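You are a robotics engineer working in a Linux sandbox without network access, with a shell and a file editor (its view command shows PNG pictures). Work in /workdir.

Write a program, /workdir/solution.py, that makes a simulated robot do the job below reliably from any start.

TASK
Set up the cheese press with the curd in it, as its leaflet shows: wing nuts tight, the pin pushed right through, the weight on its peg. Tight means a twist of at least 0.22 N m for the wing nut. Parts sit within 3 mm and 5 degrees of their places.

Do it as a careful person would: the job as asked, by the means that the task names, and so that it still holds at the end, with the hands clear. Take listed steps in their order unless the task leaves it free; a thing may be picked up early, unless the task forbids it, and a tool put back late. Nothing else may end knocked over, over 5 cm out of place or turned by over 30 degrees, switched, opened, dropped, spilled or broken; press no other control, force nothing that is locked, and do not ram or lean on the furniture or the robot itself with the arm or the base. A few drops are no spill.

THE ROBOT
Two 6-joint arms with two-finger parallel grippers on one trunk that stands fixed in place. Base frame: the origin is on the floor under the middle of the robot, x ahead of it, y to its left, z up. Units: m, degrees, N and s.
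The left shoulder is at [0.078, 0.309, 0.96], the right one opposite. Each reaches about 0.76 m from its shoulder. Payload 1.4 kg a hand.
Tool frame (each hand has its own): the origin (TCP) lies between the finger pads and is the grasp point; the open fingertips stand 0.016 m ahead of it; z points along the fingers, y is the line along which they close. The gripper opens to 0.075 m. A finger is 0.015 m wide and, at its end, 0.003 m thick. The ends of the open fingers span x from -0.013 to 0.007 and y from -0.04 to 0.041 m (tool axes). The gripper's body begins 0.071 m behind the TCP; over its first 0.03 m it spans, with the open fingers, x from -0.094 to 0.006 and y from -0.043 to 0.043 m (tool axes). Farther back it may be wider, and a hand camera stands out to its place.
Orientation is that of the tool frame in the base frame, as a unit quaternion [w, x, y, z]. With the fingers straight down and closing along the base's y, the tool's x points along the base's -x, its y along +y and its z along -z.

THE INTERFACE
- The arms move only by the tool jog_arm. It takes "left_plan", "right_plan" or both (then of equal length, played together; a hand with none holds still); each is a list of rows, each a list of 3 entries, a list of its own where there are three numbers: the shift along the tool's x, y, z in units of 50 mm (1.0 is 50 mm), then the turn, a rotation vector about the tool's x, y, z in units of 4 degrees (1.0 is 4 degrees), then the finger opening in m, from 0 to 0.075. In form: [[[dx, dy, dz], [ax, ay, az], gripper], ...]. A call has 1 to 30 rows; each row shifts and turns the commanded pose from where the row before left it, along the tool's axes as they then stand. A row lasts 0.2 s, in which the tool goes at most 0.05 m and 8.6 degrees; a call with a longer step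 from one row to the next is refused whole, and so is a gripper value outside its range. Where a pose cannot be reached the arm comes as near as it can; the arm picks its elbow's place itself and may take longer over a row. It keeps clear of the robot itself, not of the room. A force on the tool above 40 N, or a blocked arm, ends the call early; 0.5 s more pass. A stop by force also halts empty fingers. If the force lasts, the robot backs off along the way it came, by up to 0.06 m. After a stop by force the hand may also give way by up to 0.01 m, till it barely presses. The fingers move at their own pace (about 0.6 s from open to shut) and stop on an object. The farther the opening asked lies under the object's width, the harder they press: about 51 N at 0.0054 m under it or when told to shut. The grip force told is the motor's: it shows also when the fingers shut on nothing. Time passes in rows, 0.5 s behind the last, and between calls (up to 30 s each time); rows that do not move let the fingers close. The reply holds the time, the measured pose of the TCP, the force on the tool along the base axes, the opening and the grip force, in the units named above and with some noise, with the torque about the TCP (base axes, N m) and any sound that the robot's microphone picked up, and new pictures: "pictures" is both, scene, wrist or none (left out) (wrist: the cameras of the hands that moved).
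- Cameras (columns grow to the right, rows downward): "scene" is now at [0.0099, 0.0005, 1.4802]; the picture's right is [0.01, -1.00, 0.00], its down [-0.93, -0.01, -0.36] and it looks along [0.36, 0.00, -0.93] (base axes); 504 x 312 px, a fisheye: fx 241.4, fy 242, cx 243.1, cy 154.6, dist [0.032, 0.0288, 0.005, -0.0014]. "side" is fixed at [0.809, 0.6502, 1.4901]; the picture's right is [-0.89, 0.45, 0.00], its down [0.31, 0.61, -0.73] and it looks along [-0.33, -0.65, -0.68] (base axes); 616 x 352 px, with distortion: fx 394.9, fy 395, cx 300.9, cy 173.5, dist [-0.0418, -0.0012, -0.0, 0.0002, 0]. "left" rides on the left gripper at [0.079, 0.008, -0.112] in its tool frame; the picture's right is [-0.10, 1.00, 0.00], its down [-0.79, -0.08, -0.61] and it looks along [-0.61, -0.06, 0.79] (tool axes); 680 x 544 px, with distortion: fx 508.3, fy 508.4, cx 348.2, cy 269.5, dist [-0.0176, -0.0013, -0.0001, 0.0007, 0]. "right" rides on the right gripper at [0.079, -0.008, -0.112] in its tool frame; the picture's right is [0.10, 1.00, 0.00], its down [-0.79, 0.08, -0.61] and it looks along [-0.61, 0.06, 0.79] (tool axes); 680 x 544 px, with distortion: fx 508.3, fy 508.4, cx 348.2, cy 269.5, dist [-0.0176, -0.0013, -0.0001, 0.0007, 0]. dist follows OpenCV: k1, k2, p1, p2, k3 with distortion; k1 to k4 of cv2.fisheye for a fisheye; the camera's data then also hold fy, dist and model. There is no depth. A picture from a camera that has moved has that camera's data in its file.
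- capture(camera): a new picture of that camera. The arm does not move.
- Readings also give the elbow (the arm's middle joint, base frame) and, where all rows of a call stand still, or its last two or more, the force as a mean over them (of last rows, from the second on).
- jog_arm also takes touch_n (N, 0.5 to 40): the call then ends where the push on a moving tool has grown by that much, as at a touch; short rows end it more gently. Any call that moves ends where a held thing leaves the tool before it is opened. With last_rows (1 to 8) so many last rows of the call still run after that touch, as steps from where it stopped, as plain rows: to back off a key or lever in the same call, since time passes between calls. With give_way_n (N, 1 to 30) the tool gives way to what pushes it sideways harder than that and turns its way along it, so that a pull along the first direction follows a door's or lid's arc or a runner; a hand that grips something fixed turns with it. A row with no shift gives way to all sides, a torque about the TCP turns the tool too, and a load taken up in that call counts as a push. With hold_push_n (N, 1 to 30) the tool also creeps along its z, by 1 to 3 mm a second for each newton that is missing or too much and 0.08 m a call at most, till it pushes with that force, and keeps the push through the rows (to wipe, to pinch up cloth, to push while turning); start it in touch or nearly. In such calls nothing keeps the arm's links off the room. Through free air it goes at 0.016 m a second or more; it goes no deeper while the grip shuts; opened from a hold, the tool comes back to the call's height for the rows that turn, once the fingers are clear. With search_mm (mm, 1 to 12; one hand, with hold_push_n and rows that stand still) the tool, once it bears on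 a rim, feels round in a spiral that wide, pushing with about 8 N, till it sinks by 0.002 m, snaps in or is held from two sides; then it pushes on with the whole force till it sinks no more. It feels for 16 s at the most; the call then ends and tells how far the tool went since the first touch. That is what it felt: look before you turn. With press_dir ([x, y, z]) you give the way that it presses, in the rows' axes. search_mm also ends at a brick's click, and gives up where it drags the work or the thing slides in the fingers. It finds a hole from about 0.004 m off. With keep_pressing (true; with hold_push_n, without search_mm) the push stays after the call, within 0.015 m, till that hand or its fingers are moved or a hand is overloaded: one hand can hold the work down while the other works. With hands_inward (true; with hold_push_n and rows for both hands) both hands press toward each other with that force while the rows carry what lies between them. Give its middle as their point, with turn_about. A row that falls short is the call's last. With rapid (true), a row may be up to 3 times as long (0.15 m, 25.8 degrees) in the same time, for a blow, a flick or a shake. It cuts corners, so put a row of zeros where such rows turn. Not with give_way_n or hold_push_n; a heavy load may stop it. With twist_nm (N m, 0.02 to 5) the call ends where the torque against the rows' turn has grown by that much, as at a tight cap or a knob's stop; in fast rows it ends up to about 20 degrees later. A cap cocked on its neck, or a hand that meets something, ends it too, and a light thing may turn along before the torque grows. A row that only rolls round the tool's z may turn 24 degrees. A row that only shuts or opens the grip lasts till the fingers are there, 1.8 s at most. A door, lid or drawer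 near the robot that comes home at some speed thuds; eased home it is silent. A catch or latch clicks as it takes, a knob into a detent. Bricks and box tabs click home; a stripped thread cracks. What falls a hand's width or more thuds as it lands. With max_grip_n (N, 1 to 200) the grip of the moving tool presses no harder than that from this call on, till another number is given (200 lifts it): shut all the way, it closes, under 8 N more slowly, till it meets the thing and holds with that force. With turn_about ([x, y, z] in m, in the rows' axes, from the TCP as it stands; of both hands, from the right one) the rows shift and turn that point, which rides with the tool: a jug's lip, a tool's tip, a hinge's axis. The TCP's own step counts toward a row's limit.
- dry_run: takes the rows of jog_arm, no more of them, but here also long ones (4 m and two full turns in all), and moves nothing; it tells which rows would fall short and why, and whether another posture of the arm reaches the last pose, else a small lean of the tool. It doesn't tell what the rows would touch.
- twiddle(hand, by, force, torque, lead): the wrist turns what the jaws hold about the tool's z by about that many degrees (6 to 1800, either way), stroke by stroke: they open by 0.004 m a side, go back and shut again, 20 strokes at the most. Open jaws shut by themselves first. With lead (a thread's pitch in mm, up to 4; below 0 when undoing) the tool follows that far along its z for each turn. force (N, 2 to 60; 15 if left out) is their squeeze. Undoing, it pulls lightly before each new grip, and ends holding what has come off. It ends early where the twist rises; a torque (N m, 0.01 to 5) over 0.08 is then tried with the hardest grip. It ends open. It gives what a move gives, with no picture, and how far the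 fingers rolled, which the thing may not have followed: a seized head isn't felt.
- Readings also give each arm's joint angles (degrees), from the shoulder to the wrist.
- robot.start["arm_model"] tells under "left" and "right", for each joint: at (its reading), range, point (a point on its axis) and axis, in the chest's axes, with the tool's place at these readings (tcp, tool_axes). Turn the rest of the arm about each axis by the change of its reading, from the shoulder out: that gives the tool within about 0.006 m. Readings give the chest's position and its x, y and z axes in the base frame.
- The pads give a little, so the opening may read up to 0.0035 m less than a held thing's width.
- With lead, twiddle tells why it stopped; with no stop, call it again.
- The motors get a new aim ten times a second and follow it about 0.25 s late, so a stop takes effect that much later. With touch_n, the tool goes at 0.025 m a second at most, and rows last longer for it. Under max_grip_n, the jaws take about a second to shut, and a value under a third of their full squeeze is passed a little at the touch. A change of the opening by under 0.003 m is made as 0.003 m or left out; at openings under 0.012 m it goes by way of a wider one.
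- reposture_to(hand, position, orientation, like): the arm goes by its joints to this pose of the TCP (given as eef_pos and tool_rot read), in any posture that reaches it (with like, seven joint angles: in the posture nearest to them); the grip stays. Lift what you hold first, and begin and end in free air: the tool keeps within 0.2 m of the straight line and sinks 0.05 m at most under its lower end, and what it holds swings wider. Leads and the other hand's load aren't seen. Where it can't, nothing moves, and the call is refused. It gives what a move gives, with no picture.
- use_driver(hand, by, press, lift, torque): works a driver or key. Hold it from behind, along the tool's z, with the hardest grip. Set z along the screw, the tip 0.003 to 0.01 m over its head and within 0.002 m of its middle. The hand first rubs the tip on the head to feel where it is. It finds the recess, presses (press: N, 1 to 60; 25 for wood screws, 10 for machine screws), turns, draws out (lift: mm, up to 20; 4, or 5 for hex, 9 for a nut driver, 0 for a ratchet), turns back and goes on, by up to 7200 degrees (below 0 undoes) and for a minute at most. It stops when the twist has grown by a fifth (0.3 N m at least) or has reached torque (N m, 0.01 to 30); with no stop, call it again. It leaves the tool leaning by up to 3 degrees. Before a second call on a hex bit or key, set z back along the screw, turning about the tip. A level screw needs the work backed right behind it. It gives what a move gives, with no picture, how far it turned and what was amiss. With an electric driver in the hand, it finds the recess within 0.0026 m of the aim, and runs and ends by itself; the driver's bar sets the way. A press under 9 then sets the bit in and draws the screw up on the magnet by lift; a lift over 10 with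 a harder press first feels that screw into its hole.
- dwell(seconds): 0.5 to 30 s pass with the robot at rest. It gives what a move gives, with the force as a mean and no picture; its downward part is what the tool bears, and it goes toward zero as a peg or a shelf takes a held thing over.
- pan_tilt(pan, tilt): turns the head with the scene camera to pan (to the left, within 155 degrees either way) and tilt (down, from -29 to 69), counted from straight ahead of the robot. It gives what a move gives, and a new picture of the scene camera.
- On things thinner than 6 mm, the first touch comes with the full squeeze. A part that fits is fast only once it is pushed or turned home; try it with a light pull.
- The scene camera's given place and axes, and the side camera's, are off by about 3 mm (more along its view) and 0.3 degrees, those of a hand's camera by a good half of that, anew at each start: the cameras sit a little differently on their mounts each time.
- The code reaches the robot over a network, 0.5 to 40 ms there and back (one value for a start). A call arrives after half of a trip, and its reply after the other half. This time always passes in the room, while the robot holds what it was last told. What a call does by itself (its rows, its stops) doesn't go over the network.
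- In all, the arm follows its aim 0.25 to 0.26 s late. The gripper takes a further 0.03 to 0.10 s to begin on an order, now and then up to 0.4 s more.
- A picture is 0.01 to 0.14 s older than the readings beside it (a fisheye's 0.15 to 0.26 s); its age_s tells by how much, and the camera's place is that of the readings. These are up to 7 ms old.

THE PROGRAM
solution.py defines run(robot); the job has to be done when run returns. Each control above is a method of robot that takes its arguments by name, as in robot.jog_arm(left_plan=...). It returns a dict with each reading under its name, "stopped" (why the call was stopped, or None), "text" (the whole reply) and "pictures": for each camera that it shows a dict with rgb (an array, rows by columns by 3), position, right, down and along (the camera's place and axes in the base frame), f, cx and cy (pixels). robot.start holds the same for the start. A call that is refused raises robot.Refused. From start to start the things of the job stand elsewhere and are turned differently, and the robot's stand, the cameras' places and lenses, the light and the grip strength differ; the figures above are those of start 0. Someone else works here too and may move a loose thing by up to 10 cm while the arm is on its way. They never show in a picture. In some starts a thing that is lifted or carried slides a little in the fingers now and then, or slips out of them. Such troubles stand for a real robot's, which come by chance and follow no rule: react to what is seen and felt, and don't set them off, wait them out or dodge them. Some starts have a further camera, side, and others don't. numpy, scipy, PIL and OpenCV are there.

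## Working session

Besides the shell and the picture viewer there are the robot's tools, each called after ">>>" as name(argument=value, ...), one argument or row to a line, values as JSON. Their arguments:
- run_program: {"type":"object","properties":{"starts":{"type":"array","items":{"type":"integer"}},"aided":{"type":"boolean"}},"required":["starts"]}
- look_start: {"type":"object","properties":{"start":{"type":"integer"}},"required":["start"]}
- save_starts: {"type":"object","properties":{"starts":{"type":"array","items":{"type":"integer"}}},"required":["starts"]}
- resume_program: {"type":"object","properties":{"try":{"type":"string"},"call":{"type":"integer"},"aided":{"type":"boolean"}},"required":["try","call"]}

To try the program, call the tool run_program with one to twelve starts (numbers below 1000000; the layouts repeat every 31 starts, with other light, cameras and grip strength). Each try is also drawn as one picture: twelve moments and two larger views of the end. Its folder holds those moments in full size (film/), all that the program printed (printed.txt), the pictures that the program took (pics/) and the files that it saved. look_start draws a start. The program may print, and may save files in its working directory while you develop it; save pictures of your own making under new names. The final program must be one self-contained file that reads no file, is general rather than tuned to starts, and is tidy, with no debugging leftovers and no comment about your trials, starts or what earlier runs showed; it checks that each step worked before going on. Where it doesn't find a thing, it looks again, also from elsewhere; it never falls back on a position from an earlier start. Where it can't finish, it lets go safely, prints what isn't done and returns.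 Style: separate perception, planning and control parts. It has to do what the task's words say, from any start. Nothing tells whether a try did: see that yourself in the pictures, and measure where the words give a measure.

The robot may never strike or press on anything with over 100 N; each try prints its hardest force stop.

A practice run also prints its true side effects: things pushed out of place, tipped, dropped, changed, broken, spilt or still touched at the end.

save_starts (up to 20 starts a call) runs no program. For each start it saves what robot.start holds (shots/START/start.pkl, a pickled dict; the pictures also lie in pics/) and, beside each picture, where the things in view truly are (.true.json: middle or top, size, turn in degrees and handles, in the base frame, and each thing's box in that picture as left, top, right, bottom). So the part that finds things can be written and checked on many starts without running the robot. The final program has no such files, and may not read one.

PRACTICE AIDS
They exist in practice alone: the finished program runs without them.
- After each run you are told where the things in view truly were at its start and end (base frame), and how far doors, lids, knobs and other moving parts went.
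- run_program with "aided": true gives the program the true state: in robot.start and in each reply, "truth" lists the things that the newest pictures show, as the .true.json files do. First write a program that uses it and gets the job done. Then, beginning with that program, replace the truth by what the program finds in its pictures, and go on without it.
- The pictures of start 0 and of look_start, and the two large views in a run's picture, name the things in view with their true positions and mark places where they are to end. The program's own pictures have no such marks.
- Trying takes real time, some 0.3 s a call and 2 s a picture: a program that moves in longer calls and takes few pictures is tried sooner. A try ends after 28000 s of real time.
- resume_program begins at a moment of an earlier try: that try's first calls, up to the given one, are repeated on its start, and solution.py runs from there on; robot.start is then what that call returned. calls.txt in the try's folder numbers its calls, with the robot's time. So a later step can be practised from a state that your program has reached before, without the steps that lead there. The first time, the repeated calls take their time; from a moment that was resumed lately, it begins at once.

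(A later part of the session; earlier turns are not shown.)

```bash
cd /workdir; for s in 71 91 73 74 76 77 78 80; do echo "== $s"; awk '/CK 5mould/{f=1} /CK 7follower/{f=0} f' runs/053_start$s/log.txt | grep -E "TRUE|opened|confirm curd|curd fit.*lift" | tr -s ' ' | sed -E 's/ inhand.*//; s/ mould \[.*//; s/ tool y.*//; s/v[0-9]+ curd fit [0-9.\/]+//; s/ local/ /' | cut -d' ' -f2- | tail -12 | tr '\n' '|'; echo; done; grep '!!' runs/053_start*/log.txt | cut -c10-200
```

```text
== 71
 lift 66.5/49 aside [ 0.7 -3. 0. ] tilt 1.5|TRUE curd [ 0. 0. 61.]| lift 63.7/49 aside [-0.2 0.6 0. ] tilt 1.3|TRUE curd [ 1. 0. 28.]| lift 29.8/49 aside [-0.6 -0.3 0. ] tilt 1.1|TRUE curd [ 2. -3. -3.]|opened 50.1|opened 53.1|opened 56.1|opened 63.0|confirm curd True fit 0.58  [-3.4 1.6 2.3]|TRUE curd [ 2. -2. -3.]|
== 91
TRUE curd [ 1. -1. 62.]|TRUE curd [ 1. -1. 61.]| lift 64.1/49 aside [-0.9 -0.3 0. ] tilt 1.1|TRUE curd [ 0. 0. 26.]|TRUE curd [ 0. 0. 27.]| lift 28.6/49 aside [-0.7 0.1 0. ] tilt 3.0|TRUE curd [ 1. -3. -3.]|opened 50.8|opened 53.8|opened 56.8|opened 63.8|confirm curd True fit 0.66  [-2.1 0.9 2.5]|
== 73
TRUE curd [ 0. 0. 65.]| lift 67.6/49 aside [-0.2 -0.3 0. ] tilt 1.6|TRUE curd [-1. 0. 61.]| lift 63.3/49 aside [0.2 0.4 0. ] tilt 1.1|TRUE curd [ 0. 0. 27.]| lift 29.6/49 aside [-1.4 0.9 0. ] tilt 3.7|TRUE curd [ 1. -3. -3.]|opened 50.3|opened 53.4|opened 56.3|opened 63.3|confirm curd True fit 0.53  [-1.3 0.7 2.4]|
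== 74
TRUE curd [-1. 1. 63.]| lift 65.2/49 aside [ 0.9 -0.7 0. ] tilt 1.5|TRUE curd [ 0. -1. 29.]| lift 30.3/49 aside [-0.6 0.6 0. ] tilt 2.8|TRUE curd [ 0. -4. -3.]|opened 50.4|opened 53.4|opened 56.4|opened 63.4|confirm curd True fit 0.71  [-1.4 2.6 2.7]|TRUE curd [-1. -4. -3.]|TRUE curd [ 0. -4. -3.]|
== 76
TRUE curd [ 0. -1. 61.]| lift 63.4/49 aside [-0. 0.6 0. ] tilt 0.5|TRUE curd [ 1. 0. 26.]| lift 28.1/49 aside [-0.6 -0.8 0. ] tilt 1.7|TRUE curd [ 2. 0. 26.]|TRUE curd [ 2. -1. -3.]|opened 48.8|opened 51.7|opened 54.8|opened 61.7|confirm curd True fit 0.66  [-2.7 0.5 2.6]|TRUE curd [ 2. -2. -3.]|
== 77
 lift 67.7/49 aside [-0.2 0.7 0. ] tilt 1.7|TRUE curd [ 0. 0. 61.]| lift 63.6/49 aside [-0.3 0.2 0. ] tilt 1.1|TRUE curd [ 1. 1. 27.]| lift 29.2/49 aside [-0. -0.9 0. ] tilt 0.2|TRUE curd [ 2. -3. -3.]|opened 50.2|opened 53.2|opened 56.3|opened 63.2|confirm curd True fit 0.39  [-1.1 0.2 3.4]|TRUE curd [ 2. -2. -3.]|
== 78
 lift 69.4/49 aside [-1.1 -2. 0. ] tilt 2.5|TRUE curd [-1. 1. 61.]|TRUE curd [-1. 0. 61.]| lift 63.4/49 aside [-0.1 0.2 0. ] tilt 1.0|TRUE curd [ 0. 0. 28.]| lift 30.5/49 aside [-0.2 -0.4 0. ] tilt 0.6|TRUE curd [ 1. -3. -3.]|opened 50.4|opened 53.3|opened 56.5|opened 63.4|confirm curd True fit 0.55  [-1.6 1.2 3.3]|
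== 80
TRUE curd [-1. -1. 61.]| lift 63.1/49 aside [-0.6 -1.2 0. ] tilt 1.2|TRUE curd [ 0. 0. 61.]| lift 63.5/49 aside [-0.5 0.3 0. ] tilt 0.6|TRUE curd [-1. 0. 27.]| lift 28.9/49 aside [-0.1 0. 0. ] tilt 0.9|TRUE curd [-3. 1. -3.]|opened 50.4|opened 53.4|opened 56.3|opened 63.4|confirm curd True fit 0.66  [-2.3 -0. 2.5]|
start76/log.txt:452 !! While fitting the pillar: the pillar is not in the hand as it should be <fetch>pick>.
start80/log.txt:851 !! While fitting the pillar: the pillar is not to be seen <fetch>find>.
start80/log.txt:1080 !! While fitting the pillar: the pillar is not to be seen <fetch>find>.
start80/log.txt:1336 !! While fitting the pillar: the pillar is not to be seen <fetch>find>.
```

```bash
cd /workdir && export OMP_NUM_THREADS=1 OPENBLAS_NUM_THREADS=1; cat > tmp/s5.py <<'EOF'
import sys,glob,re; sys.path.insert(0,'/workdir/dev')
from hlib import *
for d in sorted(glob.glob(f'/workdir/runs/{sys.argv[1]}_start*')):
    tr=[]
    for l in open(d+'/log.txt'):
        if ' lift ' in l: ll=l
        if 'TRUE' in l: tr.append(np.array(re.search(r'\[(.*?)\]',l)[1].split(),float))
        if 'confirm curd' in l:
            n=int(ll.split()[1][1:]); sc,views,free,seen,_=undump(f'{d}/v{n:03d}.pkl'); t=free[-1]; P=views[-1].postures; T=P[t.parent].pose(); m,=sc.all('mould')
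            ax=np.array([unit(np.cross(T[:3,1],Z)),unit(T[:3,1]*[1,1,0])]); b=[x for x in tr if x[2]>5][-1]
            print(d[-2:],n,t.parent,'tilt %.0f'%(angle_between(T[:3,2],-Z)/DEG),'fwd',(ax@T[:3,2]).round(1)[0],'yroll %.1f'%(T[2,1]/DEG),'in tool',carry(t.local(),t.shape.middle)/MM,'axis',ax@t.pose(P)[:3,2]/DEG,'true',ax[:,:2]@b[:2],ax[:,:2]@tr[-1][:2], 'tip z %.1f'%(carry(inverse(m.pose())@T,Z*0.016)[2]/MM))
EOF
python tmp/s5.py 053; grep -h "cross\|own sees" runs/053_start*/log.txt | tr -s ' ' | sed -E 's/^[0-9]+ //; s/cross v[0-9]+//; s/fit [0-9./]+//; s/\[ /[/g' | paste - - | sort -k4,4 | cut -c10-130
```

```text
71 74 left tilt 34 fwd 0.6 yroll -1.5 in tool [11.7 -0.1 21.4] axis [-0.9  0.6] true [0.8 0.6] [ 3.4 -1.1] tip z 64.8
73 48 left tilt 17 fwd 0.3 yroll -1.5 in tool [ 2.3 -0.  20.9] axis [-3.   2.5] true [0. 0.] [ 2.3 -2.2] tip z 58.9
74 87 left tilt 19 fwd 0.3 yroll -1.4 in tool [ 1.8  0.  21.2] axis [-2.5  0.9] true [ 0.7 -0.8] [ 2.6 -3. ] tip z 59.8
76 43 left tilt 19 fwd 0.3 yroll -1.3 in tool [ 8.2  0.1 23.7] axis [-1.4  0.6] true [1.8 1. ] [2.2 0.1] tip z 62.0
77 42 left tilt 18 fwd 0.3 yroll -0.5 in tool [ 3.   0.2 19.2] axis [-0.3  0.1] true [0.2 1.4] [ 3.4 -1.2] tip z 57.1
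78 46 left tilt 17 fwd 0.3 yroll -0.6 in tool [ 1.7  0.2 19.8] axis [-0.5 -0.1] true [0. 0.] [ 2.9 -1.3] tip z 58.6
80 57 right tilt 47 fwd 0.7 yroll 0.7 in tool [ 8.9 -0.3 17.7] axis [-0.2 -0.9] true [-0.9  0.4] [-2.3  2.2] tip z 60.6
91 66 left tilt 18 fwd 0.3 yroll -0.7 in tool [ 2.1  0.4 19.4] axis [-2.9  0.4] true [0. 0.] [ 2.9 -1.3] tip z 56.5
True	 curd  angle 47 from [-2.6 -1.9 62.5] to [-2.9 -2.1 62.6] tool [-0.2 0.6 0.2]
True	 dish  angle 39 from [-0.5 -2.7 19.6] to [-0.6 -2.8 19.5] tool [-0.4 0.5 -0.4]
True	 follower  angle 44 from [1.4 1.1 24.1] to [1.6 1.1 24.2] tool [-0.7 0.1 0.5]
True	 mould  angle 57 from [-2.8 0.1 21.5] to [-2.7 0. 21.4] tool [-0.3 0.1 0.2]
False	 pillar  angle 44 from [-2.9 1.7 142.7] to [-3.1 1. 143.6] tool [-0. 0.8 0.9]
True	 pillar  angle 61 from [-5.1 0.5 137.7] to [-6.3 0.7 137.9] tool [-0.4 1.2 0.2]
gle 31 from [1.9 -2.3 67.1] to [2. -2.3 67. ] tool [-0.3 0.1 -0. ]	own sees True
gle 32 from [0.3 -3. 65. ] to [0.2 -3.1 65.1] tool [1.1 0.4 -0.3]	own sees True
gle 41 from [0.6 -0.6 65.4] to [0.7 -0.6 65.8] tool [-0.3 -0.4 -0.3]	own sees True
gle 46 from [1.4 2.7 64. ] to [1.2 2.7 63.6] tool [0.2 -1.4 -0.9]	own sees True
gle 58 from [0.2 -0. 64.1] to [0.2 0.1 64.1] tool [0.2 -0. -0.3]	own sees True
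gle 59 from [2.2 -1.7 64.3] to [1.8 -1.7 64. ] tool [0.1 0.8 -0.1]	own sees True
gle 60 from [-0.9 1.9 65.8] to [-0.6 1.8 66.1] tool [0.1 -0.1 -0. ]	own sees True
gle 28 from [0.9 0. 19.5] to [0.7 0. 19.7] tool [0.8 0.6 -0.2]	own sees True
gle 37 from [-0.5 0.1 22.4] to [-0.3 0.1 22.1] tool [-0. -0.5 0.2]	own sees True
gle 38 from [-0.5 0.1 18. ] to [-0.7 0. 18.2] tool [-1.3 -0.9 -0.9]	own sees True
gle 38 from [0.1 0.8 20.2] to [0.1 0.7 20.4] tool [-0.2 -0.1 0.1]	own sees True
gle 39 from [-1.4 2.7 22.1] to [-1.5 2.7 22.3] tool [2.1 2.2 0. ]	own sees True
gle 40 from [0.3 1.5 19.1] to [0. 1.4 19.3] tool [-0.4 0.1 -0.2]	own sees True
gle 49 from [-0.9 -3.1 17.4] to [-1. -3.2 17.4] tool [-0.4 -1.5 -0.3]	own sees True
  angle 19 from [1.8 2.7 20.6] to [1.9 2.6 20.4] tool [-0.1 -0.1 -0.1]	own sees True
  angle 23 from [-0.8 -3.9 24.1] to [-0.9 -4.1 24.3] tool [0.4 0.7 -0.3]	own sees True
  angle 27 from [-3.8 -4. 20.6] to [-3.7 -4.1 20.7] tool [0.2 -0.8 0.1]	own sees True
  angle 31 from [1.7 -0.5 23.2] to [2.8 -1.7 23.1] tool [0.1 0. -0.4]	own sees False
  angle 37 from [-1.5 -2.5 25.3] to [-1.4 -2.5 25.5] tool [-1.1 -0.5 0. ]	own sees True
  angle 50 from [2.3 -0.6 25.3] to [2.4 -0.8 25.9] tool [-0.4 0.6 0.3]	own sees True
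  angle 73 from [-0.1 0.5 28.5] to [-0.1 0.5 28.8] tool [0. -0.6 -0.3]	own sees True
ngle 33 from [-1.5 -3.7 14.7] to [-1.5 -3.8 14.6] tool [-0.6 -0. -0. ]	own sees True
ngle 34 from [3.4 -1.8 18.1] to [3.3 -1.6 18.1] tool [0.9 -0.7 -0.3]	own sees True
ngle 37 from [0.2 -1.5 17.8] to [0.1 -1.5 17.9] tool [0.8 -1.2 -0.5]	own sees True
ngle 41 from [-0.3 0.5 15.2] to [-0.1 0.5 15.1] tool [-0.4 0.4 0.2]	own sees True
ngle 42 from [-2.5 0.8 16.7] to [-2.6 0.6 16.6] tool [-1.4 -0.7 -0.2]	own sees True
ngle 42 from [5.7 0.8 16.4] to [5.6 0.8 16.4] tool [1.2 -1.2 -0.7]	own sees True
ngle 70 from [-0.8 -3.1 15.7] to [-1.3 -3.1 15.5] tool [0.3 -0.1 -0.4]	own sees True
angle 35 from [-0.9 -3.5 136.9] to [-0.1 -4. 137.4] tool [-0.9 -1.1 -0.6]	own sees True
angle 37 from [-1.8 1.4 137.3] to [-1.4 -0.1 137.4] tool [-1.1 0.9 -0. ]	own sees True
angle 38 from [-2.9 -4.3 141.6] to [-2.8 -4.1 142. ] tool [0.7 0.5 0.4]	 pillar  angle 67 from [2.6 3.8 137.2] to [3.5 2.
angle 42 from [-1. -6. 143.3] to [-0.7 -6.1 143.6] tool [-1.7 -0.1 0.8]	own sees True
angle 43 from [0. 1.5 139.3] to [0.1 1.5 139.2] tool [-0.5 0.1 0.2]	own sees True
angle 44 from [-3.9 -0.2 140.9] to [-3.7 -0.1 140.5] tool [-0.1 1.5 0.3]	own sees False
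angle 45 from [2.5 -1. 143.1] to [2.4 -1. 143.3] tool [-0.2 -0. 0.5]	own sees True
angle 47 from [1.3 -1.2 143.1] to [1.4 -1.3 143. ] tool [0.9 -0.8 -0.7]	own sees False
angle 53 from [0.4 -1.5 139. ] to [0.8 -1.6 139.3] tool [-0.3 -0.4 0.1]	own sees False
angle 61 from [-4.6 -2.1 139.9] to [-1.6 -0.4 140.9] tool [1.8 -2.3 1.2]	own sees True
angle 66 from [-0.2 0.1 132.7] to [-0.8 0.7 133.2] tool [0.9 1.3 0.3]	own sees True
angle 66 from [-2.5 6.1 140.5] to [-2.5 6.1 140.3] tool [-0.1 -0.2 -0.4]	own sees True
angle 70 from [-1.1 -1.8 142. ] to [-0.7 -1.9 142.6] tool [-1.1 -0.7 1.2]	own sees False
angle 80 from [-3.9 -3. 133.3] to [-3.3 -4. 133.9] tool [-1.7 0.2 0.3]	own sees False
```

View /workdir/runs/053_start80/film.png

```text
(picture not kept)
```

```bash
cd /workdir && grep -E "CK|plan|inspect|NOTE|!!|review|grip|anchor|drag" runs/053_start80/log.txt | tr -s ' ' | cut -c1-150 | head -60
```

```text
14 anchor left moved [ 1.6 -0. 0.9] lag [-0.8 -0.1 -1.3] [-0.5 -0.1 -1.2]
91 == CK 1parts call 41 cpu 42
92 == CK 2base call 42 cpu 42
92 drag right rod 52 way [-100.5 44.7 0. ] cost 8.4 z 80 from [ 543. -212.5] 18.6 to [ 447.1 -178. ] 31.0
108 grip right gap 7.5 force 48.5
108 NOTE jog_arm stopped in row 16 (right hand): the held thing left the tool
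113 anchor right moved [ 0. -0.3 -0.1] lag [-1.1 -0.7 -1.3] [-1.1 -0.8 -1.3]
128 inspect base True at [ 475. -177.9 817.5] yaw 34.1 tilt 0.0
128 drag right rod -124 way [-18.5 -57.1 -0. ] cost 6.7 z 60 from [ 475. -177.9] 34.1 to [ 446.6 -222. ] 41.6
143 grip right gap 7.7 force 25.5
159 inspect base True at [ 454.3 -221.2 817.5] yaw 39.2 tilt 0.0
159 drag right rod 52 way [-18.3 8.1 0. ] cost 7.2 z 60 from [ 454.3 -221.2] 39.2 to [ 437.6 -214.9] 41.9
174 grip right gap 7.5 force 42.6
195 inspect base True at [ 443.4 -213.8 817.5] yaw 42.0 tilt 0.0
198 == CK 3reach call 94 cpu 56
204 anchor left moved [11.5 3.2 5.1] lag [-1.4 1.4 -2.6] [-0.6 0.7 -0.5]
208 inspect dish True at [592.1 168.8 759. ] yaw 0.1 tilt 0.0
208 plan dish right pinch 4 cost 13.2 tilt 38 -> stage
239 NOTE jog_arm heard: thud
244 grip right gap 1.3 force 30.0
270 inspect dish True at [ 561.8 -311.4 749. ] yaw 0.3 tilt 0.0
270 plan dish right pinch 0 cost 0.2 tilt 0
285 grip right gap 2.9 force 24.5
316 == CK 4dish call 166 cpu 82
327 inspect mould True at [587. 29. 776.6] yaw 0.2 tilt 0.7
327 plan mould right pinch 0 cost 3.0 tilt 45
338 anchor right moved [0.5 0.4 0.4] lag [-0. 0.3 -1.3] [-0. 0.3 -1.4]
347 grip right gap 66.4 force 15.8
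388 == CK 5mould call 213 cpu 97
398 inspect curd True at [439.5 224.9 769.5] yaw -0.1 tilt 0.0
398 plan curd right pinch 0 cost 6.1 tilt 45
426 grip right gap 47.4 force 3.2
478 == CK 6curd call 276 cpu 120
489 inspect follower True at [318.1 213.4 760.1] yaw -0.0 tilt 14.2
489 plan follower right pinch 0 cost 3.1 tilt 22
506 grip right gap 26.9 force 23.5
542 == CK 7follower call 321 cpu 131
554 inspect pillar True at [419.5 -13.6 785.6] yaw 0.0 tilt 0.5
554 plan pillar right pinch 0 cost 0.2 tilt 16
568 grip right gap 25.0 force 21.0
634 == CK 8pillar call 384 cpu 152
643 anchor right moved [-0.1 0.4 0.2] lag [-0.3 -0.7 1.8] [-0.3 -0.8 2. ]
652 anchor right moved [-0.2 -0.2 0. ] lag [ 0.2 0.8 -1.6] [ 0.2 0.6 -1.2]
652 inspect pillar False at [494. -12.6 786. ] yaw -0.1 tilt 0.0
666 inspect pillar False at [494. -12.6 786. ] yaw -0.1 tilt 0.0
715 review lever [ 645 -597 769] 0.85, bridge [ 539 -524 781] 0.89, weight [ 387 -631 764] 0.80, pin [ 410 -484 758] 0.70, nut [ 441 -545 759] 0.67, h
736 inspect pillar False at [339.3 443.7 767.9] yaw 179.1 tilt 63.8
749 inspect pillar False at [339.3 443.7 767.9] yaw 179.1 tilt 63.8
798 review lever [ 645 -597 769] 0.83, bridge [ 539 -524 781] 0.86, weight [ 387 -631 764] 0.79, pin [ 410 -484 758] 0.65, nut [ 441 -545 759] 0.64, h
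851 review lever [ 645 -597 769] 0.83, bridge [ 538 -524 781] 0.86, weight [ 386 -631 764] 0.77, pin [ 410 -484 758] 0.66, nut [ 441 -545 759] 0.62, h
851 !! While fitting the pillar: the pillar is not to be seen <fetch>find>.
863 inspect base True at [ 443. -214.7 817.6] yaw 41.9 tilt 0.2
868 anchor right moved [-0.3 -0.2 -0.1] lag [-0.3 0.7 -1.4] [-0.3 0.7 -1.5]
880 inspect pillar False at [328.6 433.9 752.7] yaw -0.4 tilt 90.0
895 inspect pillar False at [328.6 433.9 752.7] yaw -0.4 tilt 90.0
908 anchor left moved [ 2.5 -0.5 0.7] lag [ 0.2 0.9 -1.3] [ 0.1 0.5 -0.6]
911 anchor left moved [4.4 0.4 2.5] lag [ 0.2 0.9 -1.4] [ 0.1 0.3 -0. ]
915 anchor left moved [0.2 0.2 0.1] lag [-0.6 -0.6 -1.3] [-0.5 -0.6 -1.3]
941 review lever [ 645 -597 769] 0.87, bridge [ 539 -524 781] 0.84, weight [ 387 -632 764] 0.80, pin [ 410 -485 758] 0.69, nut [ 441 -545 759] 0.66, h
991 review lever [ 645 -597 769] 0.79, bridge [ 539 -525 781] 0.86, weight [ 387 -632 764] 0.76, pin [ 410 -485 758] 0.68, nut [ 441 -546 759] 0.65, h
```

```bash
cd /workdir && export OMP_NUM_THREADS=1; W=130 ./lg 053_start80 208 262 xxx; awk '$2>207 && $2<250' runs/053_start80/calls.txt | cut -c1-70 | tr '\n' ';' | cut -c1-1500; cat dev/hv.py | head -30
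```

```text
208 inspect dish True at [592.1 168.8 759.] yaw 0.1 tilt 0.0
208 plan dish right pinch 4 cost 13.2 tilt 38 -> stage
225 v11 catch dish 0.69 moved [-0.5 0.3 0.3]
228 stroke 28 miss [1.2 -0.4 0.8]
228 v12 catch dish 0.71 moved [-0. -0. 0.2]
231 stroke 0 miss [-0.6 0.9 2.7]
231 v13 catch dish 0.69 moved [-0.3 -0.5 0.2]
236 stroke 28 miss [-0.6 1.9 0.6]
236 v14 catch dish 0.69 moved [-6.8 -6.7 0.]
239 stroke 28 miss [1.4 -0.8 0.1]
239 v15 catch dish 0.72 moved [-0.1 -0. 0.1]
239 NOTE jog_arm heard: thud
242 stroke 0 miss [0.1 0.2 1.7]
242 v16 catch dish 0.68 moved [-0.2 -0.3 0.]
242 reach True miss [0.2 -1.3 -1.1]
244 grip right gap 1.3 force 30.0
246 v17 catch dish 0.74 moved [-2.9 1.6 0.6]
253 stroke 16 miss [-0.9 -1.8 0.4]
253 v18 dish fit 0.72 moved [0.2 -1. -0.3]
255 stroke 0 miss [2.4 1. 2.5]
99 208.5 s jog_arm;100 208.5 s capture;101 219.4 s jog_arm;102 225.2 s jog_arm;103 225.2 s capture;104 227.9 s jog_arm;105 227.9 s capture;106 230.6 s jog_arm;107 230.6 s capture;108 233.5 s jog_arm;109 235.6 s jog_arm;110 235.6 s capture;111 238.8 s jog_arm;112 238.8 s capture;113 241.6 s jog_arm;114 241.6 s capture;115 244.0 s jog_arm;116 246.1 s jog_arm;117 246.1 s capture;
"""viewer of logged fits:  hv.py RUN n[:half_mm] ...   (n = v-number; 'w' for half -> whole picture)"""
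import sys; sys.path.insert(0,'/workdir/dev')
from hlib import *
import hlib, viz
def rundir(r): return sorted(glob.glob(f'/workdir/runs/{r}*'))[-1]
def get(r,n): return undump(f'{rundir(r)}/v{int(n):03d}.pkl')
if __name__=='__main__':
    ims=[]; size=int(os.environ.get('S',400))
    for a in sys.argv[1:]:
        if '_start' in a: run=a; continue
        n,_,half=a.partition(':'); sc,views,free,seen,_r=get(run,n); t=free[-1]
        for v in views:
            c=t.middle(v.postures)
            if os.environ.get('AT'): c=carry(t.pose(v.postures),np.array(eval(os.environ['AT']))*MM)
            ims.append(viz.overlay(v,seen or sc.things,sc.things,None if half=='w' else c,float(half)*MM if half not in('','w') else t.shape.reach*1.4+0.01,size,label=f'{n} {v.camera.parent}',dots=not os.environ.get('RAW'),hand=bool(os.environ.get('HAND'))))
    viz.sheet(ims,min(len(ims),int(os.environ.get('N',4))))
```

```bash
cd /workdir && export OMP_NUM_THREADS=1; cat > tmp/s6.py <<'EOF'
import sys,glob; sys.path.insert(0,'/workdir/dev')
from hlib import *
for n in range(11,18):
    sc,views,free,seen,_=undump(f'/workdir/runs/053_start80/v{n:03d}.pkl'); p=views[-1].postures['right']; T=p.pose(); pr=hand_probes(p.gap); P=carry(T,pr); c,r=p.limb.chain.balls(p.joints())
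    out=[]
    for t in sc.things:
        if t.kind in('pillar','plunger','mould'):
            d=t.shape.distance(carry(inverse(t.pose()),P)); b=(t.shape.distance(carry(inverse(t.pose()),c))-r)
            out.append(f'{t.kind[:3]} {d.min()/MM:.0f}@{(pr[d.argmin()]/MM).round().astype(int)} ball {b.min()/MM:.0f}')
    print(n,(p.joints()/DEG).round(1),(T[:3,3]/MM).round(),*out)
print(T[:3,:3].round(2).tolist())
EOF
python tmp/s6.py; S=420 N=3 python dev/hv.py 053_start80 11:w 13:w 14:w; sed -n 78,116p src/10_parts.py
```

```text
11 [  46.7   59.6   69.2   14.7   95.9 -100.9] [540. 107. 810.] mou 46@[ 8 14 -2] ball 161 pil 79@[-25  37 -86] ball 121 pil 56@[  1  37 -86] ball 133 plu 28@[  1  37 -58] ball 129
12 [ 46.8  63.8  65.1  13.6  97.2 -99.2] [549. 113. 795.] mou 45@[  8  19 -21] ball 148 pil 87@[  1  37 -86] ball 106 pil 57@[  1  37 -86] ball 125 plu 21@[  1  37 -58] ball 116
13 [  46.5   70.7   55.5   16.9   96.3 -100.6] [562. 124. 776.] mou 44@[  8  28 -43] ball 130 pil 90@[ -42   29 -185] ball 93 pil 65@[  79   26 -110] ball 112 plu 24@[  1  37 -86] ball 103
14 [ 47.2  64.2  64.   14.9  97.8 -99.3] [548. 115. 795.] mou 48@[  8  19 -21] ball 150 pil 88@[  1  37 -86] ball 109 pil 60@[  1  37 -86] ball 128 plu 23@[  1  37 -58] ball 119
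15 [ 46.9  61.7  69.   12.5  97.7 -99.2] [542. 105. 796.] mou 44@[ 8 14 -2] ball 150 pil 78@[  1  37 -86] ball 107 pil 52@[  1  37 -86] ball 123 plu 15@[  1  37 -58] ball 116
16 [  46.4   68.    61.    14.4   96.1 -100.9] [555. 116. 775.] mou 43@[  8  24 -34] ball 129 pil 84@[ -53   28 -154] ball 90 pil 57@[  79   26 -110] ball 112 plu 17@[  1  37 -86] ball 99
17 [  46.2   64.7   59.2   21.7   96.2 -100.8] [553. 111. 804.] mou 47@[  8   7 -11] ball 153 pil 91@[-25  37 -86] ball 122 pil 60@[  1  37 -86] ball 134 plu 31@[  1  37 -58] ball 127
[[0.77, -0.42, 0.49], [-0.61, -0.72, 0.33], [0.21, -0.55, -0.81]]


def resting(kind, down):
    """The part's pose with that direction down, its middle over the origin and its foot at height nought."""
    shape = SHAPES[kind]
    pose = turn(align(down, -Z) if down[2] < 1 or down[0] else X * np.pi) @ shift(-shape.middle)
    return shift(-Z * carry(pose, shape.corners)[:, 2].min()) @ pose


# ---- The hand, in its tool frame, and the robot's trunk. ----

WIDE_OPEN = 0.075
FINGERTIP = 0.016


def finger(side):
    """A finger whose pad lies in the plane y = 0."""
    cuts = ((16, -3, 0, 2.5), (-14, -31, 0.5, 6.5), (-58, -80, 2.5, 24.6))
    rings = [grid((back, 7.5), (side * inner, side * outer), [z]) for z, back, inner, outer in cuts]
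    return Shape([Hull(np.vstack(pair)) for pair in zip(rings, rings[1:])], step=5)


FINGERS = {side: finger(side) for side in (1, -1)}
PALM = Shape([box((-95, 7), both(43), (-86, -58)), Tube(58, -185, -86, at=(-44, 0, 0)),
              box((-15, 70), both(12), (-116, -104)), box((61, 97), both(26), (-128, -91))], step=8)
TRUNK = [box((-80, 165), both(420), (790, 872)), box((-110, 130), both(130), (0, 790)), Tube(90, 872, 1500, at=(-40, 0, 0))]
HAND_BALLS = MM * np.array([(0, 0, 0, 22), (-20, 0, -35, 42), *grid((-72, -18), both(20), [-72], [36]),
                            (-44, 0, -115, 38), (-44, 0, -160, 38), (30, 0, -110, 22), (79, 0, -110, 36)])


def hand_bodies(tool, gap):
    return [(PALM, tool)] + [(FINGERS[side], tool @ shift(Y * side * gap / 2)) for side in FINGERS]


def tool_axes(yaw, pitch, lean=0):
    """Fingers down, then leaned to the left, swung ahead by pitch and turned about the vertical."""
    yaw, pitch, lean = (np.asarray(angle, float)[..., None] for angle in (yaw, pitch, lean))
    return rotation(yaw * Z) @ rotation(-pitch * Y) @ rotation(lean * X) @ np.diag([-1.0, 1, -1])
```

View /workdir/tmp/a.png

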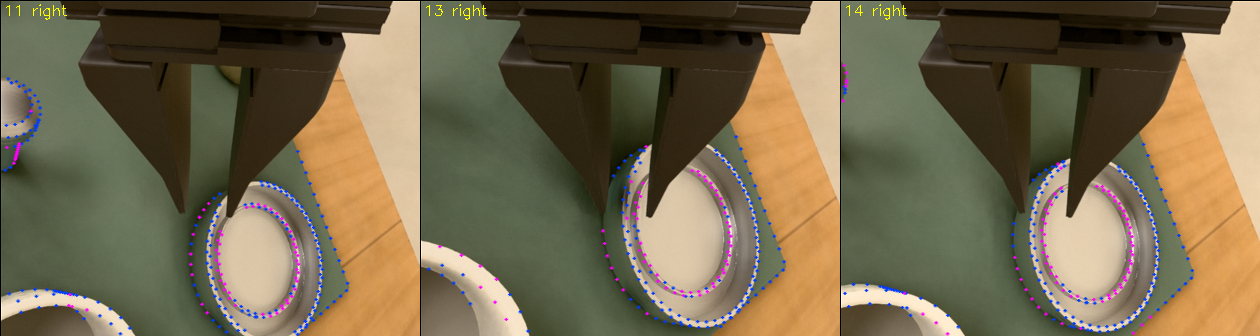

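```bash
cd /workdir && export OMP_NUM_THREADS=1 OPENBLAS_NUM_THREADS=1; cat > tmp/e.py <<'EOF'
import sys; sys.path.insert(0, 'dev')
from ed import *
sub('20', 'return self.kind == "pillar" and not', 'return self.kind in ("pillar", "plunger") and not')
sub('50', '''    def room(self, joints, probes):
        """The least gap at each posture; probes are points of the hand and its load in the tool frame."""
''', '''    def room(self, joints, probes, shares=1):
        """The least gap at each posture; probes are points in the tool frame, and these shares of their gaps count."""
''')
sub('50', '''            gaps.append(np.min([self.distance(carry(tools, probes)).min(axis=-1), self.rod_room(tools),
''', '''            gaps.append(np.min([np.min(self.distance(carry(tools, probes)) * shares, axis=-1), self.rod_room(tools),
''')
sub('50', '''    points = [thinned(palm.sparse, 0.022)] + [carry''', '''    points = [thinned(palm.sparse, 0.022), palm.solids[0].corners, palm.solids[-1].corners]
    points += [carry''')
sub('52', '''    room = space.room(joints[:, 0], hand_probes(gap))
    room[room > GRAZE] = np.minimum(room[room > GRAZE], space.room(joints[room > GRAZE, 1], hand_probes(gap)))
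''', '''    probes = hand_probes(gap)
    shares = np.interp(probes[:, 2], [-0.06, -0.01], [0.4, 1])
    room = space.room(joints[:, 0], probes, shares)
    room[room > GRAZE] = np.minimum(room[room > GRAZE], space.room(joints[room > GRAZE, 1], probes, shares))
''')
sub('52', '''    The first two poses of a run are checked for room, with the fingers this far apart.
''', '''    The first two poses of a run are checked for room, with the fingers this far apart. The hand's body sways
    more than the fingertips do, and needs more of it.
''')
EOF
python tmp/e.py; cat > dev/x_drop.py <<'EOF'
def run(robot):
    job, label, extra = begin(robot); h, sc, rig = job.hands, job.scene, job.rig; _S['log'] = False
    if not job.done: job.survey(); job.done = 1
    def truth(arm):
        r = rig.robot.capture(camera=arm.hand) if hasattr(rig.robot, '_r') else {}
        t = next((t for t in r.get('truth', []) if t['name'] == 'cheese curd'), dict(centre=[0, 0, 0], tilt=0)); return np.array(t['centre']) / MM, t['tilt']
    for mode, height in [(m, z) for z in (28, 28, 19) for m in ('step', 'fast', 'mid', 'norelax')]:
      try:
        t = job.find('curd', np.zeros(3)); P = levelled(t.pose()); P[2, 3] = t.pose()[2, 3]
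        take, = Mover(sc, h.parked(), t).takes(t.pose()[None], Goal(shift(Z * 0.028) @ P @ symmetries('dish'), Z * 0.03, exact=True))
        if not h.pick(t, take): continue
        arm = h.arms[take.hand]
        def level(z):
            Q = t.pose(rig.postures()); L = levelled(Q); L[2, 3] = P[2, 3] + z; return L @ inverse(t.local())
        rig.glide(arm, level(height * MM + 0.03)); h.holds(arm); tool = level(height * MM)
        st = Stroke(arm.chain, tool, -Z, carry(t.local(), np.zeros((1, 3))), 0.038); rig.stroke(arm, st, tool, 0.02); rig.stroke(arm, st, tool)
        a, tilt = truth(arm); T = arm.tool(); ax = np.array([unit(np.cross(T[:3, 1], Z)), unit(T[:3, 1] * [1, 1, 0]), Z]); axis = ax[:2] @ t.pose(rig.postures())[:3, 2] / DEG; mid = carry(t.local(), t.shape.middle) / MM
        width, arm.burden = arm.gap, 0
        if mode != 'norelax': rig.relax(arm)
        for spare in dict(step=(3, 16), fast=(16,), mid=(6, 16), norelax=(16,))[mode]: rig.grip(arm, width + spare * MM, 200 if mode == 'norelax' else None)
        b, _ = truth(arm)
        _print(mode, height, 'tilt %.0f fwd %.1f gap %.1f' % (angle_between(T[:3, 2], -Z) / DEG, ax[0] @ T[:3, 2], width / MM), 'mid', mid, 'axis', axis, tilt, 'hand', ax @ (arm.tool() - T)[:3, 3] / MM, 'curd', ax @ (b - a))
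        t.assume(shift(-Z * height * MM) @ t.pose(rig.postures()), FREE); rig.advance(arm, -0.035 * T[:3, 2], 0.007)
      except Trouble as e: _print(e); job.recover()
    h.park()
EOF
./build.sh dev/harness.py dev/x_drop.py; python dev/dry.py 11 | tail -5 | cut -c1-150; for r in $(ls runs | cut -c1-3 | uniq | tail -22); do echo -n "$r: "; cat runs/${r}_*/log.txt runs/${r}_*/printed.txt 2>/dev/null | grep "confirm curd" | sed 's/.*local//' | tr -s ' ' | tr '\n' ' '; grep -c "0.003, 0.006, 0.009" $(ls runs/${r}_*/solution.py | head -1); done | grep '\['
```

```text
step 19 tilt 15 fwd 0.3 gap 53.0 mid [ 2.86 -0.   21.63] axis [-0. -0.] 0 hand [0. 0. 0.] curd [0. 0. 0.]
fast 19 tilt 15 fwd 0.3 gap 53.0 mid [ 2.86 -0.   21.63] axis [-0. -0.] 0 hand [0. 0. 0.] curd [0. 0. 0.]
mid 19 tilt 15 fwd 0.3 gap 53.0 mid [ 2.86 -0.   21.63] axis [-0. -0.] 0 hand [0. 0. 0.] curd [0. 0. 0.]
norelax 19 tilt 15 fwd 0.3 gap 53.0 mid [ 2.86  0.   21.63] axis [-0. -0.] 0 hand [0. 0. 0.] curd [0. 0. 0.]
--- 11: t 334 cpu 9 done 0
050:  [2.1 1.7 3.2]  [ 0. -0.2 2.4]  [ 1.1 -1.4 2.7]  [-3.4 0.1 2.3]  [-0.9 -1.1 2.7]  [0.6 1.4 2.7]  [3.1 1.6 2.6] 1
051:  [0.5 2.6 2.8]  [-1.3 -0.5 2.1]  [415.9 5.7 772.5]  [0.7 1.3 2.7]  [-2.1 -0. 2.7]  [-2.5 -0.1 2.4]  [-2.7 -1.8 2.7]  [ 0.6 -1.4 2.6]  [-2.1 2.3 2.8] 1
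052:  [-3. 0.2 2.7]  [0.4 2. 2.7]  [-2.5 1.3 2.4]  [1. 1.1 2.3]  [-2. 2.7 2.6]  [-4.2 1.8 2.2]  [-3.3 1.5 2.7]  [ 2.6 -0.6 2.7]  [0.6 1.4 2.2] 1
053:  [-3.4 1.6 2.3]  [-1.3 0.7 2.4]  [-1.4 2.6 2.7]  [-2.7 0.5 2.6]  [-1.1 0.2 3.4]  [-1.6 1.2 3.3]  [-2.3 -0. 2.5]  [-2.1 0.9 2.5] 1
```

>>> run_program(
  starts=[73,71],
  aided=true,
)

```text
start 73: the program ran to its end; ended at 522 s after 326 calls; force stops 0; side effects: none; picture: runs/054_start73/film.png
truly, at the start (base frame, m): cheese press base middle [0.414, 0.061, 0.817], turned -98.0 degrees; whey dish middle [0.647, 0.412, 0.758], turned -4.0 degrees; cheese mould middle [0.654, 0.247, 0.773], turned 136.0 degrees; cheese curd middle [0.465, 0.465, 0.77], turned 40.0 degrees; round follower middle [0.457, 0.307, 0.763], turned -138.0 degrees; press pillar middle [0.351, 0.418, 0.796], turned 2.0 degrees; press pillar middle [0.344, 0.509, 0.796], turned -143.0 degrees; press bridge middle [0.584, -0.367, 0.78], turned 1.0 degrees; press plunger middle [0.389, 0.545, 0.749], turned 174.0 degrees; press lever middle [0.633, -0.136, 0.769], turned -103.0 degrees; pivot pin middle [0.44, -0.204, 0.758], turned 177.0 degrees; iron weight middle [0.358, -0.316, 0.76], turned -41.0 degrees; wing nut middle [0.481, -0.153, 0.759], turned 73.0 degrees; wing nut middle [0.511, -0.206, 0.759], turned 72.0 degrees; lever board middle [0.53, -0.259, 0.745], turned -89.0 degrees; curd board middle [0.481, 0.38, 0.753], turned -92.0 degrees
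truly, at the end (base frame, m): cheese press base middle [0.414, 0.061, 0.817], turned -98.0 degrees; whey dish middle [0.647, 0.412, 0.758], turned -4.0 degrees; cheese mould middle [0.654, 0.247, 0.773], turned 136.0 degrees; cheese curd middle [0.468, 0.473, 0.77], turned 41.0 degrees; round follower middle [0.457, 0.307, 0.763], turned -138.0 degrees; press pillar middle [0.351, 0.418, 0.796], turned 2.0 degrees; press pillar middle [0.344, 0.509, 0.796], turned -143.0 degrees; press bridge middle [0.584, -0.367, 0.78], turned 1.0 degrees; press plunger middle [0.389, 0.545, 0.749], turned 174.0 degrees; press lever middle [0.633, -0.136, 0.769], turned -103.0 degrees; pivot pin middle [0.44, -0.204, 0.758], turned 177.0 degrees; iron weight middle [0.358, -0.316, 0.76], turned -41.0 degrees; wing nut middle [0.481, -0.153, 0.759], turned 73.0 degrees; wing nut middle [0.511, -0.206, 0.759], turned 72.0 degrees; curd board middle [0.481, 0.38, 0.753], turned -92.0 degrees; lever board middle [0.53, -0.259, 0.745], turned -89.0 degrees
step 28 tilt 6 fwd -0.1 gap 46.9 mid [-0.9  1.1 22.9] axis [ 0.1 -0.2] 6 hand [ 0.1 -0.2  0.5] curd [ -1.7  -1.5 -27. ]
fast 28 tilt 2 fwd -0.0 gap 47.3 mid [-1.2  0.6 21.2] axis [-0.4 -0.1] 2 hand [ 0.4 -0.1  0.8] curd [ -1.4   0.4 -30. ]
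mid 28 tilt 7 fwd 0.1 gap 46.5 mid [-4.   0.3 21.5] axis [0.  0.3] 6 hand [-0.2 -0.1 -0.3] curd [  7.9  -1.5 -28. ]
norelax 28 tilt 3 fwd -0.0 gap 46.9 mid [-1.1  0.6 23.6] axis [ 0.3 -0.4] 4 hand [ 0.5 -0.7 -0.2] curd [ -1.9  -0.5 -27. ]
step 28 tilt 2 fwd -0.0 gap 47.2 mid [-1.2  0.4 22.7] axis [ 0.1 -0. ] 3 hand [0.9 0.2 0.8] curd [ -2.2   0.5 -28. ]
fast 28 tilt 3 fwd -0.1 gap 46.6 mid [-0.5  0.7 23.8] axis [ 0.1 -0.3] 4 hand [-0.3 -0.2  0.6] curd [ -1.   -0.3 -30. ]
mid 28 tilt 1 fwd -0.0 gap 44.9 mid [-4.6  0.7 25.1] axis [-0.2  0.1] 2 hand [ 0.4 -0.1  0.5] curd [ -1.   -0.2 -32. ]
norelax 28 tilt 21 fwd 0.4 gap 46.9 mid [ 1.1  0.4 20.6] axis [-0.1 -0. ] 5 hand [ 0.8 -0.5  0.1] curd [  1.2  -0.7 -28. ]
step 19 tilt 21 fwd 0.4 gap 47.6 mid [ 2.2  0.1 21. ] axis [ 0.2 -0.4] 5 hand [-0.4 -0.9  0.9] curd [  2.4  -1.4 -19. ]
fast 19 tilt 22 fwd 0.4 gap 46.0 mid [ 0.7  0.7 18.7] axis [ 0.1 -0. ] 5 hand [-0.4 -0.8  0.9] curd [  1.    0.3 -17. ]
mid 19 tilt 21 fwd 0.4 gap 46.9 mid [ 2.1  0.2 21.1] axis [ 0.2 -0.2] 5 hand [ 0.5 -0.6  0.8] curd [  2.4  -1.4 -17. ]
norelax 19 tilt 21 fwd 0.4 gap 46.3 mid [ 2.2  0.3 19. ] axis [-0.1  0.2] 5 hand [ 0.7 -0.1 -0. ] curd [  2.2  -0.4 -18. ]

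start 71: the program ran to its end; ended at 572 s after 354 calls; force stops 0; side effects: none; picture: runs/054_start71/film.png
truly, at the start (base frame, m): cheese press base middle [0.582, -0.101, 0.817], turned 6.0 degrees; whey dish middle [0.692, 0.351, 0.759], turned -62.0 degrees; cheese mould middle [0.621, 0.19, 0.776], turned -91.0 degrees; cheese curd middle [0.519, 0.21, 0.77], turned 16.0 degrees; round follower middle [0.403, 0.251, 0.763], turned -143.0 degrees; press pillar middle [0.51, 0.103, 0.796], turned -88.0 degrees; press pillar middle [0.414, 0.423, 0.753], turned 180.0 degrees; press bridge middle [0.557, -0.524, 0.78], turned -114.0 degrees; press plunger middle [0.404, 0.09, 0.769], turned 93.0 degrees; press lever middle [0.687, -0.352, 0.769], turned -107.0 degrees; pivot pin middle [0.365, -0.374, 0.748], turned -177.0 degrees; iron weight middle [0.436, -0.505, 0.761], turned -9.0 degrees; wing nut middle [0.533, -0.258, 0.759], turned 169.0 degrees; wing nut middle [0.537, -0.386, 0.759], turned 84.0 degrees; curd board middle [0.545, 0.23, 0.753], turned -90.0 degrees; lever board middle [0.554, -0.393, 0.745], turned -107.0 degrees
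truly, at the end (base frame, m): cheese press base middle [0.582, -0.101, 0.817], turned 6.0 degrees; whey dish middle [0.692, 0.351, 0.759], turned -62.0 degrees; cheese mould middle [0.621, 0.19, 0.776], turned -91.0 degrees; cheese curd middle [0.517, 0.188, 0.77], turned -1.0 degrees; round follower middle [0.403, 0.251, 0.763], turned -143.0 degrees; press pillar middle [0.51, 0.103, 0.796], turned -88.0 degrees; press pillar middle [0.414, 0.423, 0.753], turned 180.0 degrees; press bridge middle [0.557, -0.524, 0.78], turned -114.0 degrees; press plunger middle [0.404, 0.09, 0.769], turned 93.0 degrees; press lever middle [0.687, -0.352, 0.769], turned -107.0 degrees; pivot pin middle [0.365, -0.374, 0.748], turned -177.0 degrees; iron weight middle [0.436, -0.505, 0.761], turned -9.0 degrees; wing nut middle [0.533, -0.258, 0.759], turned 169.0 degrees; wing nut middle [0.537, -0.386, 0.759], turned 84.0 degrees; lever board middle [0.554, -0.393, 0.745], turned -107.0 degrees; curd board middle [0.545, 0.23, 0.753], turned -90.0 degrees
step 28 tilt 34 fwd 0.6 gap 47.4 mid [ 8.4  0.1 20.3] axis [0. 0.] 1 hand [0.1 0.4 0.5] curd [  2.8   0.  -27. ]
fast 28 tilt 32 fwd 0.5 gap 47.4 mid [ 2.9 -0.  21.1] axis [0.2 0. ] 0 hand [0.  0.2 0.4] curd [  0.   0. -27.]
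mid 28 tilt 33 fwd 0.5 gap 44.1 mid [ 8.2 -0.1 22. ] axis [-0.2  0.1] 0 hand [ 0.1 -0.   0.7] curd [  0.   0. -27.]
norelax 28 tilt 33 fwd 0.5 gap 47.4 mid [ 6.3  0.1 20.9] axis [0.  0.1] 1 hand [0.6 0.7 0.1] curd [  0.8  -0.5 -28. ]
a move was stopped: stopped in row 8 (left hand): the held thing left the tool; the commanded pose is now the measured one <advance>send>
fast 28 tilt 16 fwd -0.3 gap 47.1 mid [-2.9  0.4 21.2] axis [-0.1  0.1] 2 hand [-1.1 -0.   0.3] curd [ -6.   -1.1 -29. ]
a move was stopped: stopped in row 8 (left hand): the held thing left the tool; the commanded pose is now the measured one <stroke>send>
norelax 28 tilt 17 fwd -0.3 gap 44.1 mid [-3.2  0.4 21.3] axis [-0.1  0.1] 2 hand [-1.1 -0.5  0.7] curd [ -7.   2. -30.]
step 19 tilt 16 fwd -0.3 gap 45.9 mid [-2.9  0.4 21.8] axis [ 0.1 -0.2] 1 hand [-0.7  0.1  0.6] curd [ -2.   1. -21.]
fast 19 tilt 33 fwd 0.6 gap 47.1 mid [ 7.7 -0.1 20.8] axis [-0.1 -0.2] 2 hand [-0.8  1.   0.8] curd [  0.9  -0.5 -19. ]
mid 19 tilt 33 fwd 0.6 gap 47.4 mid [ 6.9 -0.1 19.5] axis [-0.1  0.1] 2 hand [-1.   0.9  0.5] curd [  0.9  -0.5 -19. ]
norelax 19 tilt 16 fwd -0.3 gap 47.4 mid [-4.   0.4 20.5] axis [ 0.2 -0.2] 1 hand [-1.1  0.4  0.6] curd [ -4.   -0.9 -20. ]
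```

```bash
cd /workdir && export OMP_NUM_THREADS=1 OPENBLAS_NUM_THREADS=1; cat > tmp/e.py <<'EOF'
import sys; sys.path.insert(0, 'dev')
from ed import *
sub('52', '''    line, up to a lean from the part's z. A skewed pinch comes turned about the part's length, and rolls
    the part more or less straight."""

    def __init__(self, point, closing, width, bite, cost=0, margin=9, skew=0, exact=True, lean=180):''',
'''    line, up to a lean from the part's z, or only at one pitch. A skewed pinch comes turned about the
    part's length, and rolls the part more or less straight."""

    def __init__(self, point, closing, width, bite, cost=0, margin=9, skew=0, exact=True, lean=180, pitch=None):''')
sub('52', '''        self.holds = pose_of(axes,''', '''        axes = axes[np.isclose(axes[:, 2, 0], -np.sin(pitch * DEG))] if pitch else axes
        self.holds = pose_of(axes,''')
sub('52', '''    "curd": [Pinch((0, 0, 32), Y, 54, 5), Pinch((0, 0, 20), Y, 54, 8, 4, exact=False)],''',
'''    "curd": [Pinch((0, 0, 32), Y, 54, 5, cost, lean=45, pitch=pitch) for pitch, cost in ((30, 0), (45, 3), (15, 5))]
    + [Pinch((0, 0, z), Y, 54, 8, cost, exact=False) for z, cost in ((28, 0), (20, 4))],''')
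sub('80', '''    def let_go(self, arm):
        """Eases the grip, opens the fingers a little and draws them back."""
        width, arm.burden = arm.gap, 0
        self.rig.relax(arm)
        for spare in (0.003, 0.006, 0.009, 0.016) if width > 0.04 else (0.016,):
''', '''    def let_go(self, arm, in_air=False):
        """Eases the grip, opens the fingers a little and draws them back; what is to fall straight is let go at once."""
        width, arm.burden = arm.gap, 0
        if not in_air:
            self.rig.relax(arm)
        for spare in (0.003, 0.006, 0.009, 0.016) if width > 0.04 and not in_air else (0.016,):
''')
sub('80', '''        try:
            self.let_go(arm)
        except Trouble:
            self.park(self.partner''', '''        try:
            self.let_go(arm, docking.drop > 0)
        except Trouble:
            self.park(self.partner''')
EOF
python tmp/e.py; python tmp/s1.py 053 | cut -c1-150; python tmp/s1.py 052 | cut -c1-150;  grep -h "cross.*pillar" -B2 runs/053_start*/log.txt | grep -E "cross|own" | tr -s ' ' | sed -E 's/^[0-9]+ //; s/cross v[0-9]+ pillar//; s/fit [0-9./]+//; s/\[ /[/g; s/tool.*/;/' | tr '\n' ' '
```

```text
71 dis1 mou2 cur1 fol1 pil1 pil4
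73 dis2 mou1 cur1 fol1 pil1 pil1
74 dis1 mou1 cur1 fol1 pil1 pil1
76 dis1 mou1 cur1 fol1 pil1 pil1
77 dis1 mou1 cur1 fol1 pil1 pil1
78 dis1 mou1 cur1 fol1 pil1 pil1
80 dis1 mou1 cur1 fol1 pil1
91 dis1 mou1 cur1 fol1 pil1 pil3
63 dis1 mou1 cur1 fol1 pil1 pil2! pil8! pil1 bri1 nut2 nut1 plu1 lev1 pin1 wei1
65 dis1 mou1 cur2 fol1 pil2 pil2 bri2 nut1 nut4 plu1 lev2 pin2 wei1
66 dis1 mou1 cur1 fol1 pil2 pil1 bri1 nut1 nut2 plu1 lev1 pin1 wei1
68 dis1 mou1 cur1 fol1 pil1 pil1 bri1 nut1 nut3 plu1 lev1 pin2 wei1
69 dis1 mou2 cur1 fol1 pil1 pil2 bri1 nut1 nut1 plu1 lev1 pin1 wei1
70 dis3 mou1 cur3 fol1 pil1 pil1 bri1 nut1 nut1 plu1 lev1 pin1 wei1
71
83 dis1 mou1 cur1 fol1 pil1 pil1 bri2 nut1 nut3 plu1 lev2 pin1 wei1
90 dis1 mou1 cur1 fol1 pil5! pil1 pil1 bri1 nut2 nut1 plu1 lev2 pin1 wei2
91 dis2 mou2 cur2 fol1 pil1! pil8! pil8!
own sees True   angle 61 from [-5.1 0.5 137.7] to [-6.3 0.7 137.9] ; own sees False   angle 44 from [-2.9 1.7 142.7] to [-3.1 1. 143.6] ;   angle 66 from [-0.2 0.1 132.7] to [-0.8 0.7 133.2] ; own sees True   angle 70 from [-1.1 -1.8 142. ] to [-0.7 -1.9 142.6] ;   angle 61 from [-4.6 -2.1 139.9] to [-1.6 -0.4 140.9] ; own sees True   angle 44 from [-3.9 -0.2 140.9] to [-3.7 -0.1 140.5] ;   angle 35 from [-0.9 -3.5 136.9] to [-0.1 -4. 137.4] ; own sees True   angle 47 from [1.3 -1.2 143.1] to [1.4 -1.3 143. ] ; own sees False   angle 37 from [-1.8 1.4 137.3] to [-1.4 -0.1 137.4] ; own sees True   angle 53 from [0.4 -1.5 139. ] to [0.8 -1.6 139.3] ; own sees False   angle 42 from [-1. -6. 143.3] to [-0.7 -6.1 143.6] ; own sees True   angle 66 from [-2.5 6.1 140.5] to [-2.5 6.1 140.3] ; own sees True   angle 45 from [2.5 -1. 143.1] to [2.4 -1. 143.3] ; own sees True   angle 43 from [0. 1.5 139.3] to [0.1 1.5 139.2] ; own sees False   angle 80 from [-3.9 -3.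 133.3] to [-3.3 -4. 133.9] ;   angle 38 from [-2.9 -4.3 141.6] to [-2.8 -4.1 142. ] ;   angle 67 from [2.6 3.8 137.2] to [3.5 2.7 137. ] ; 
```

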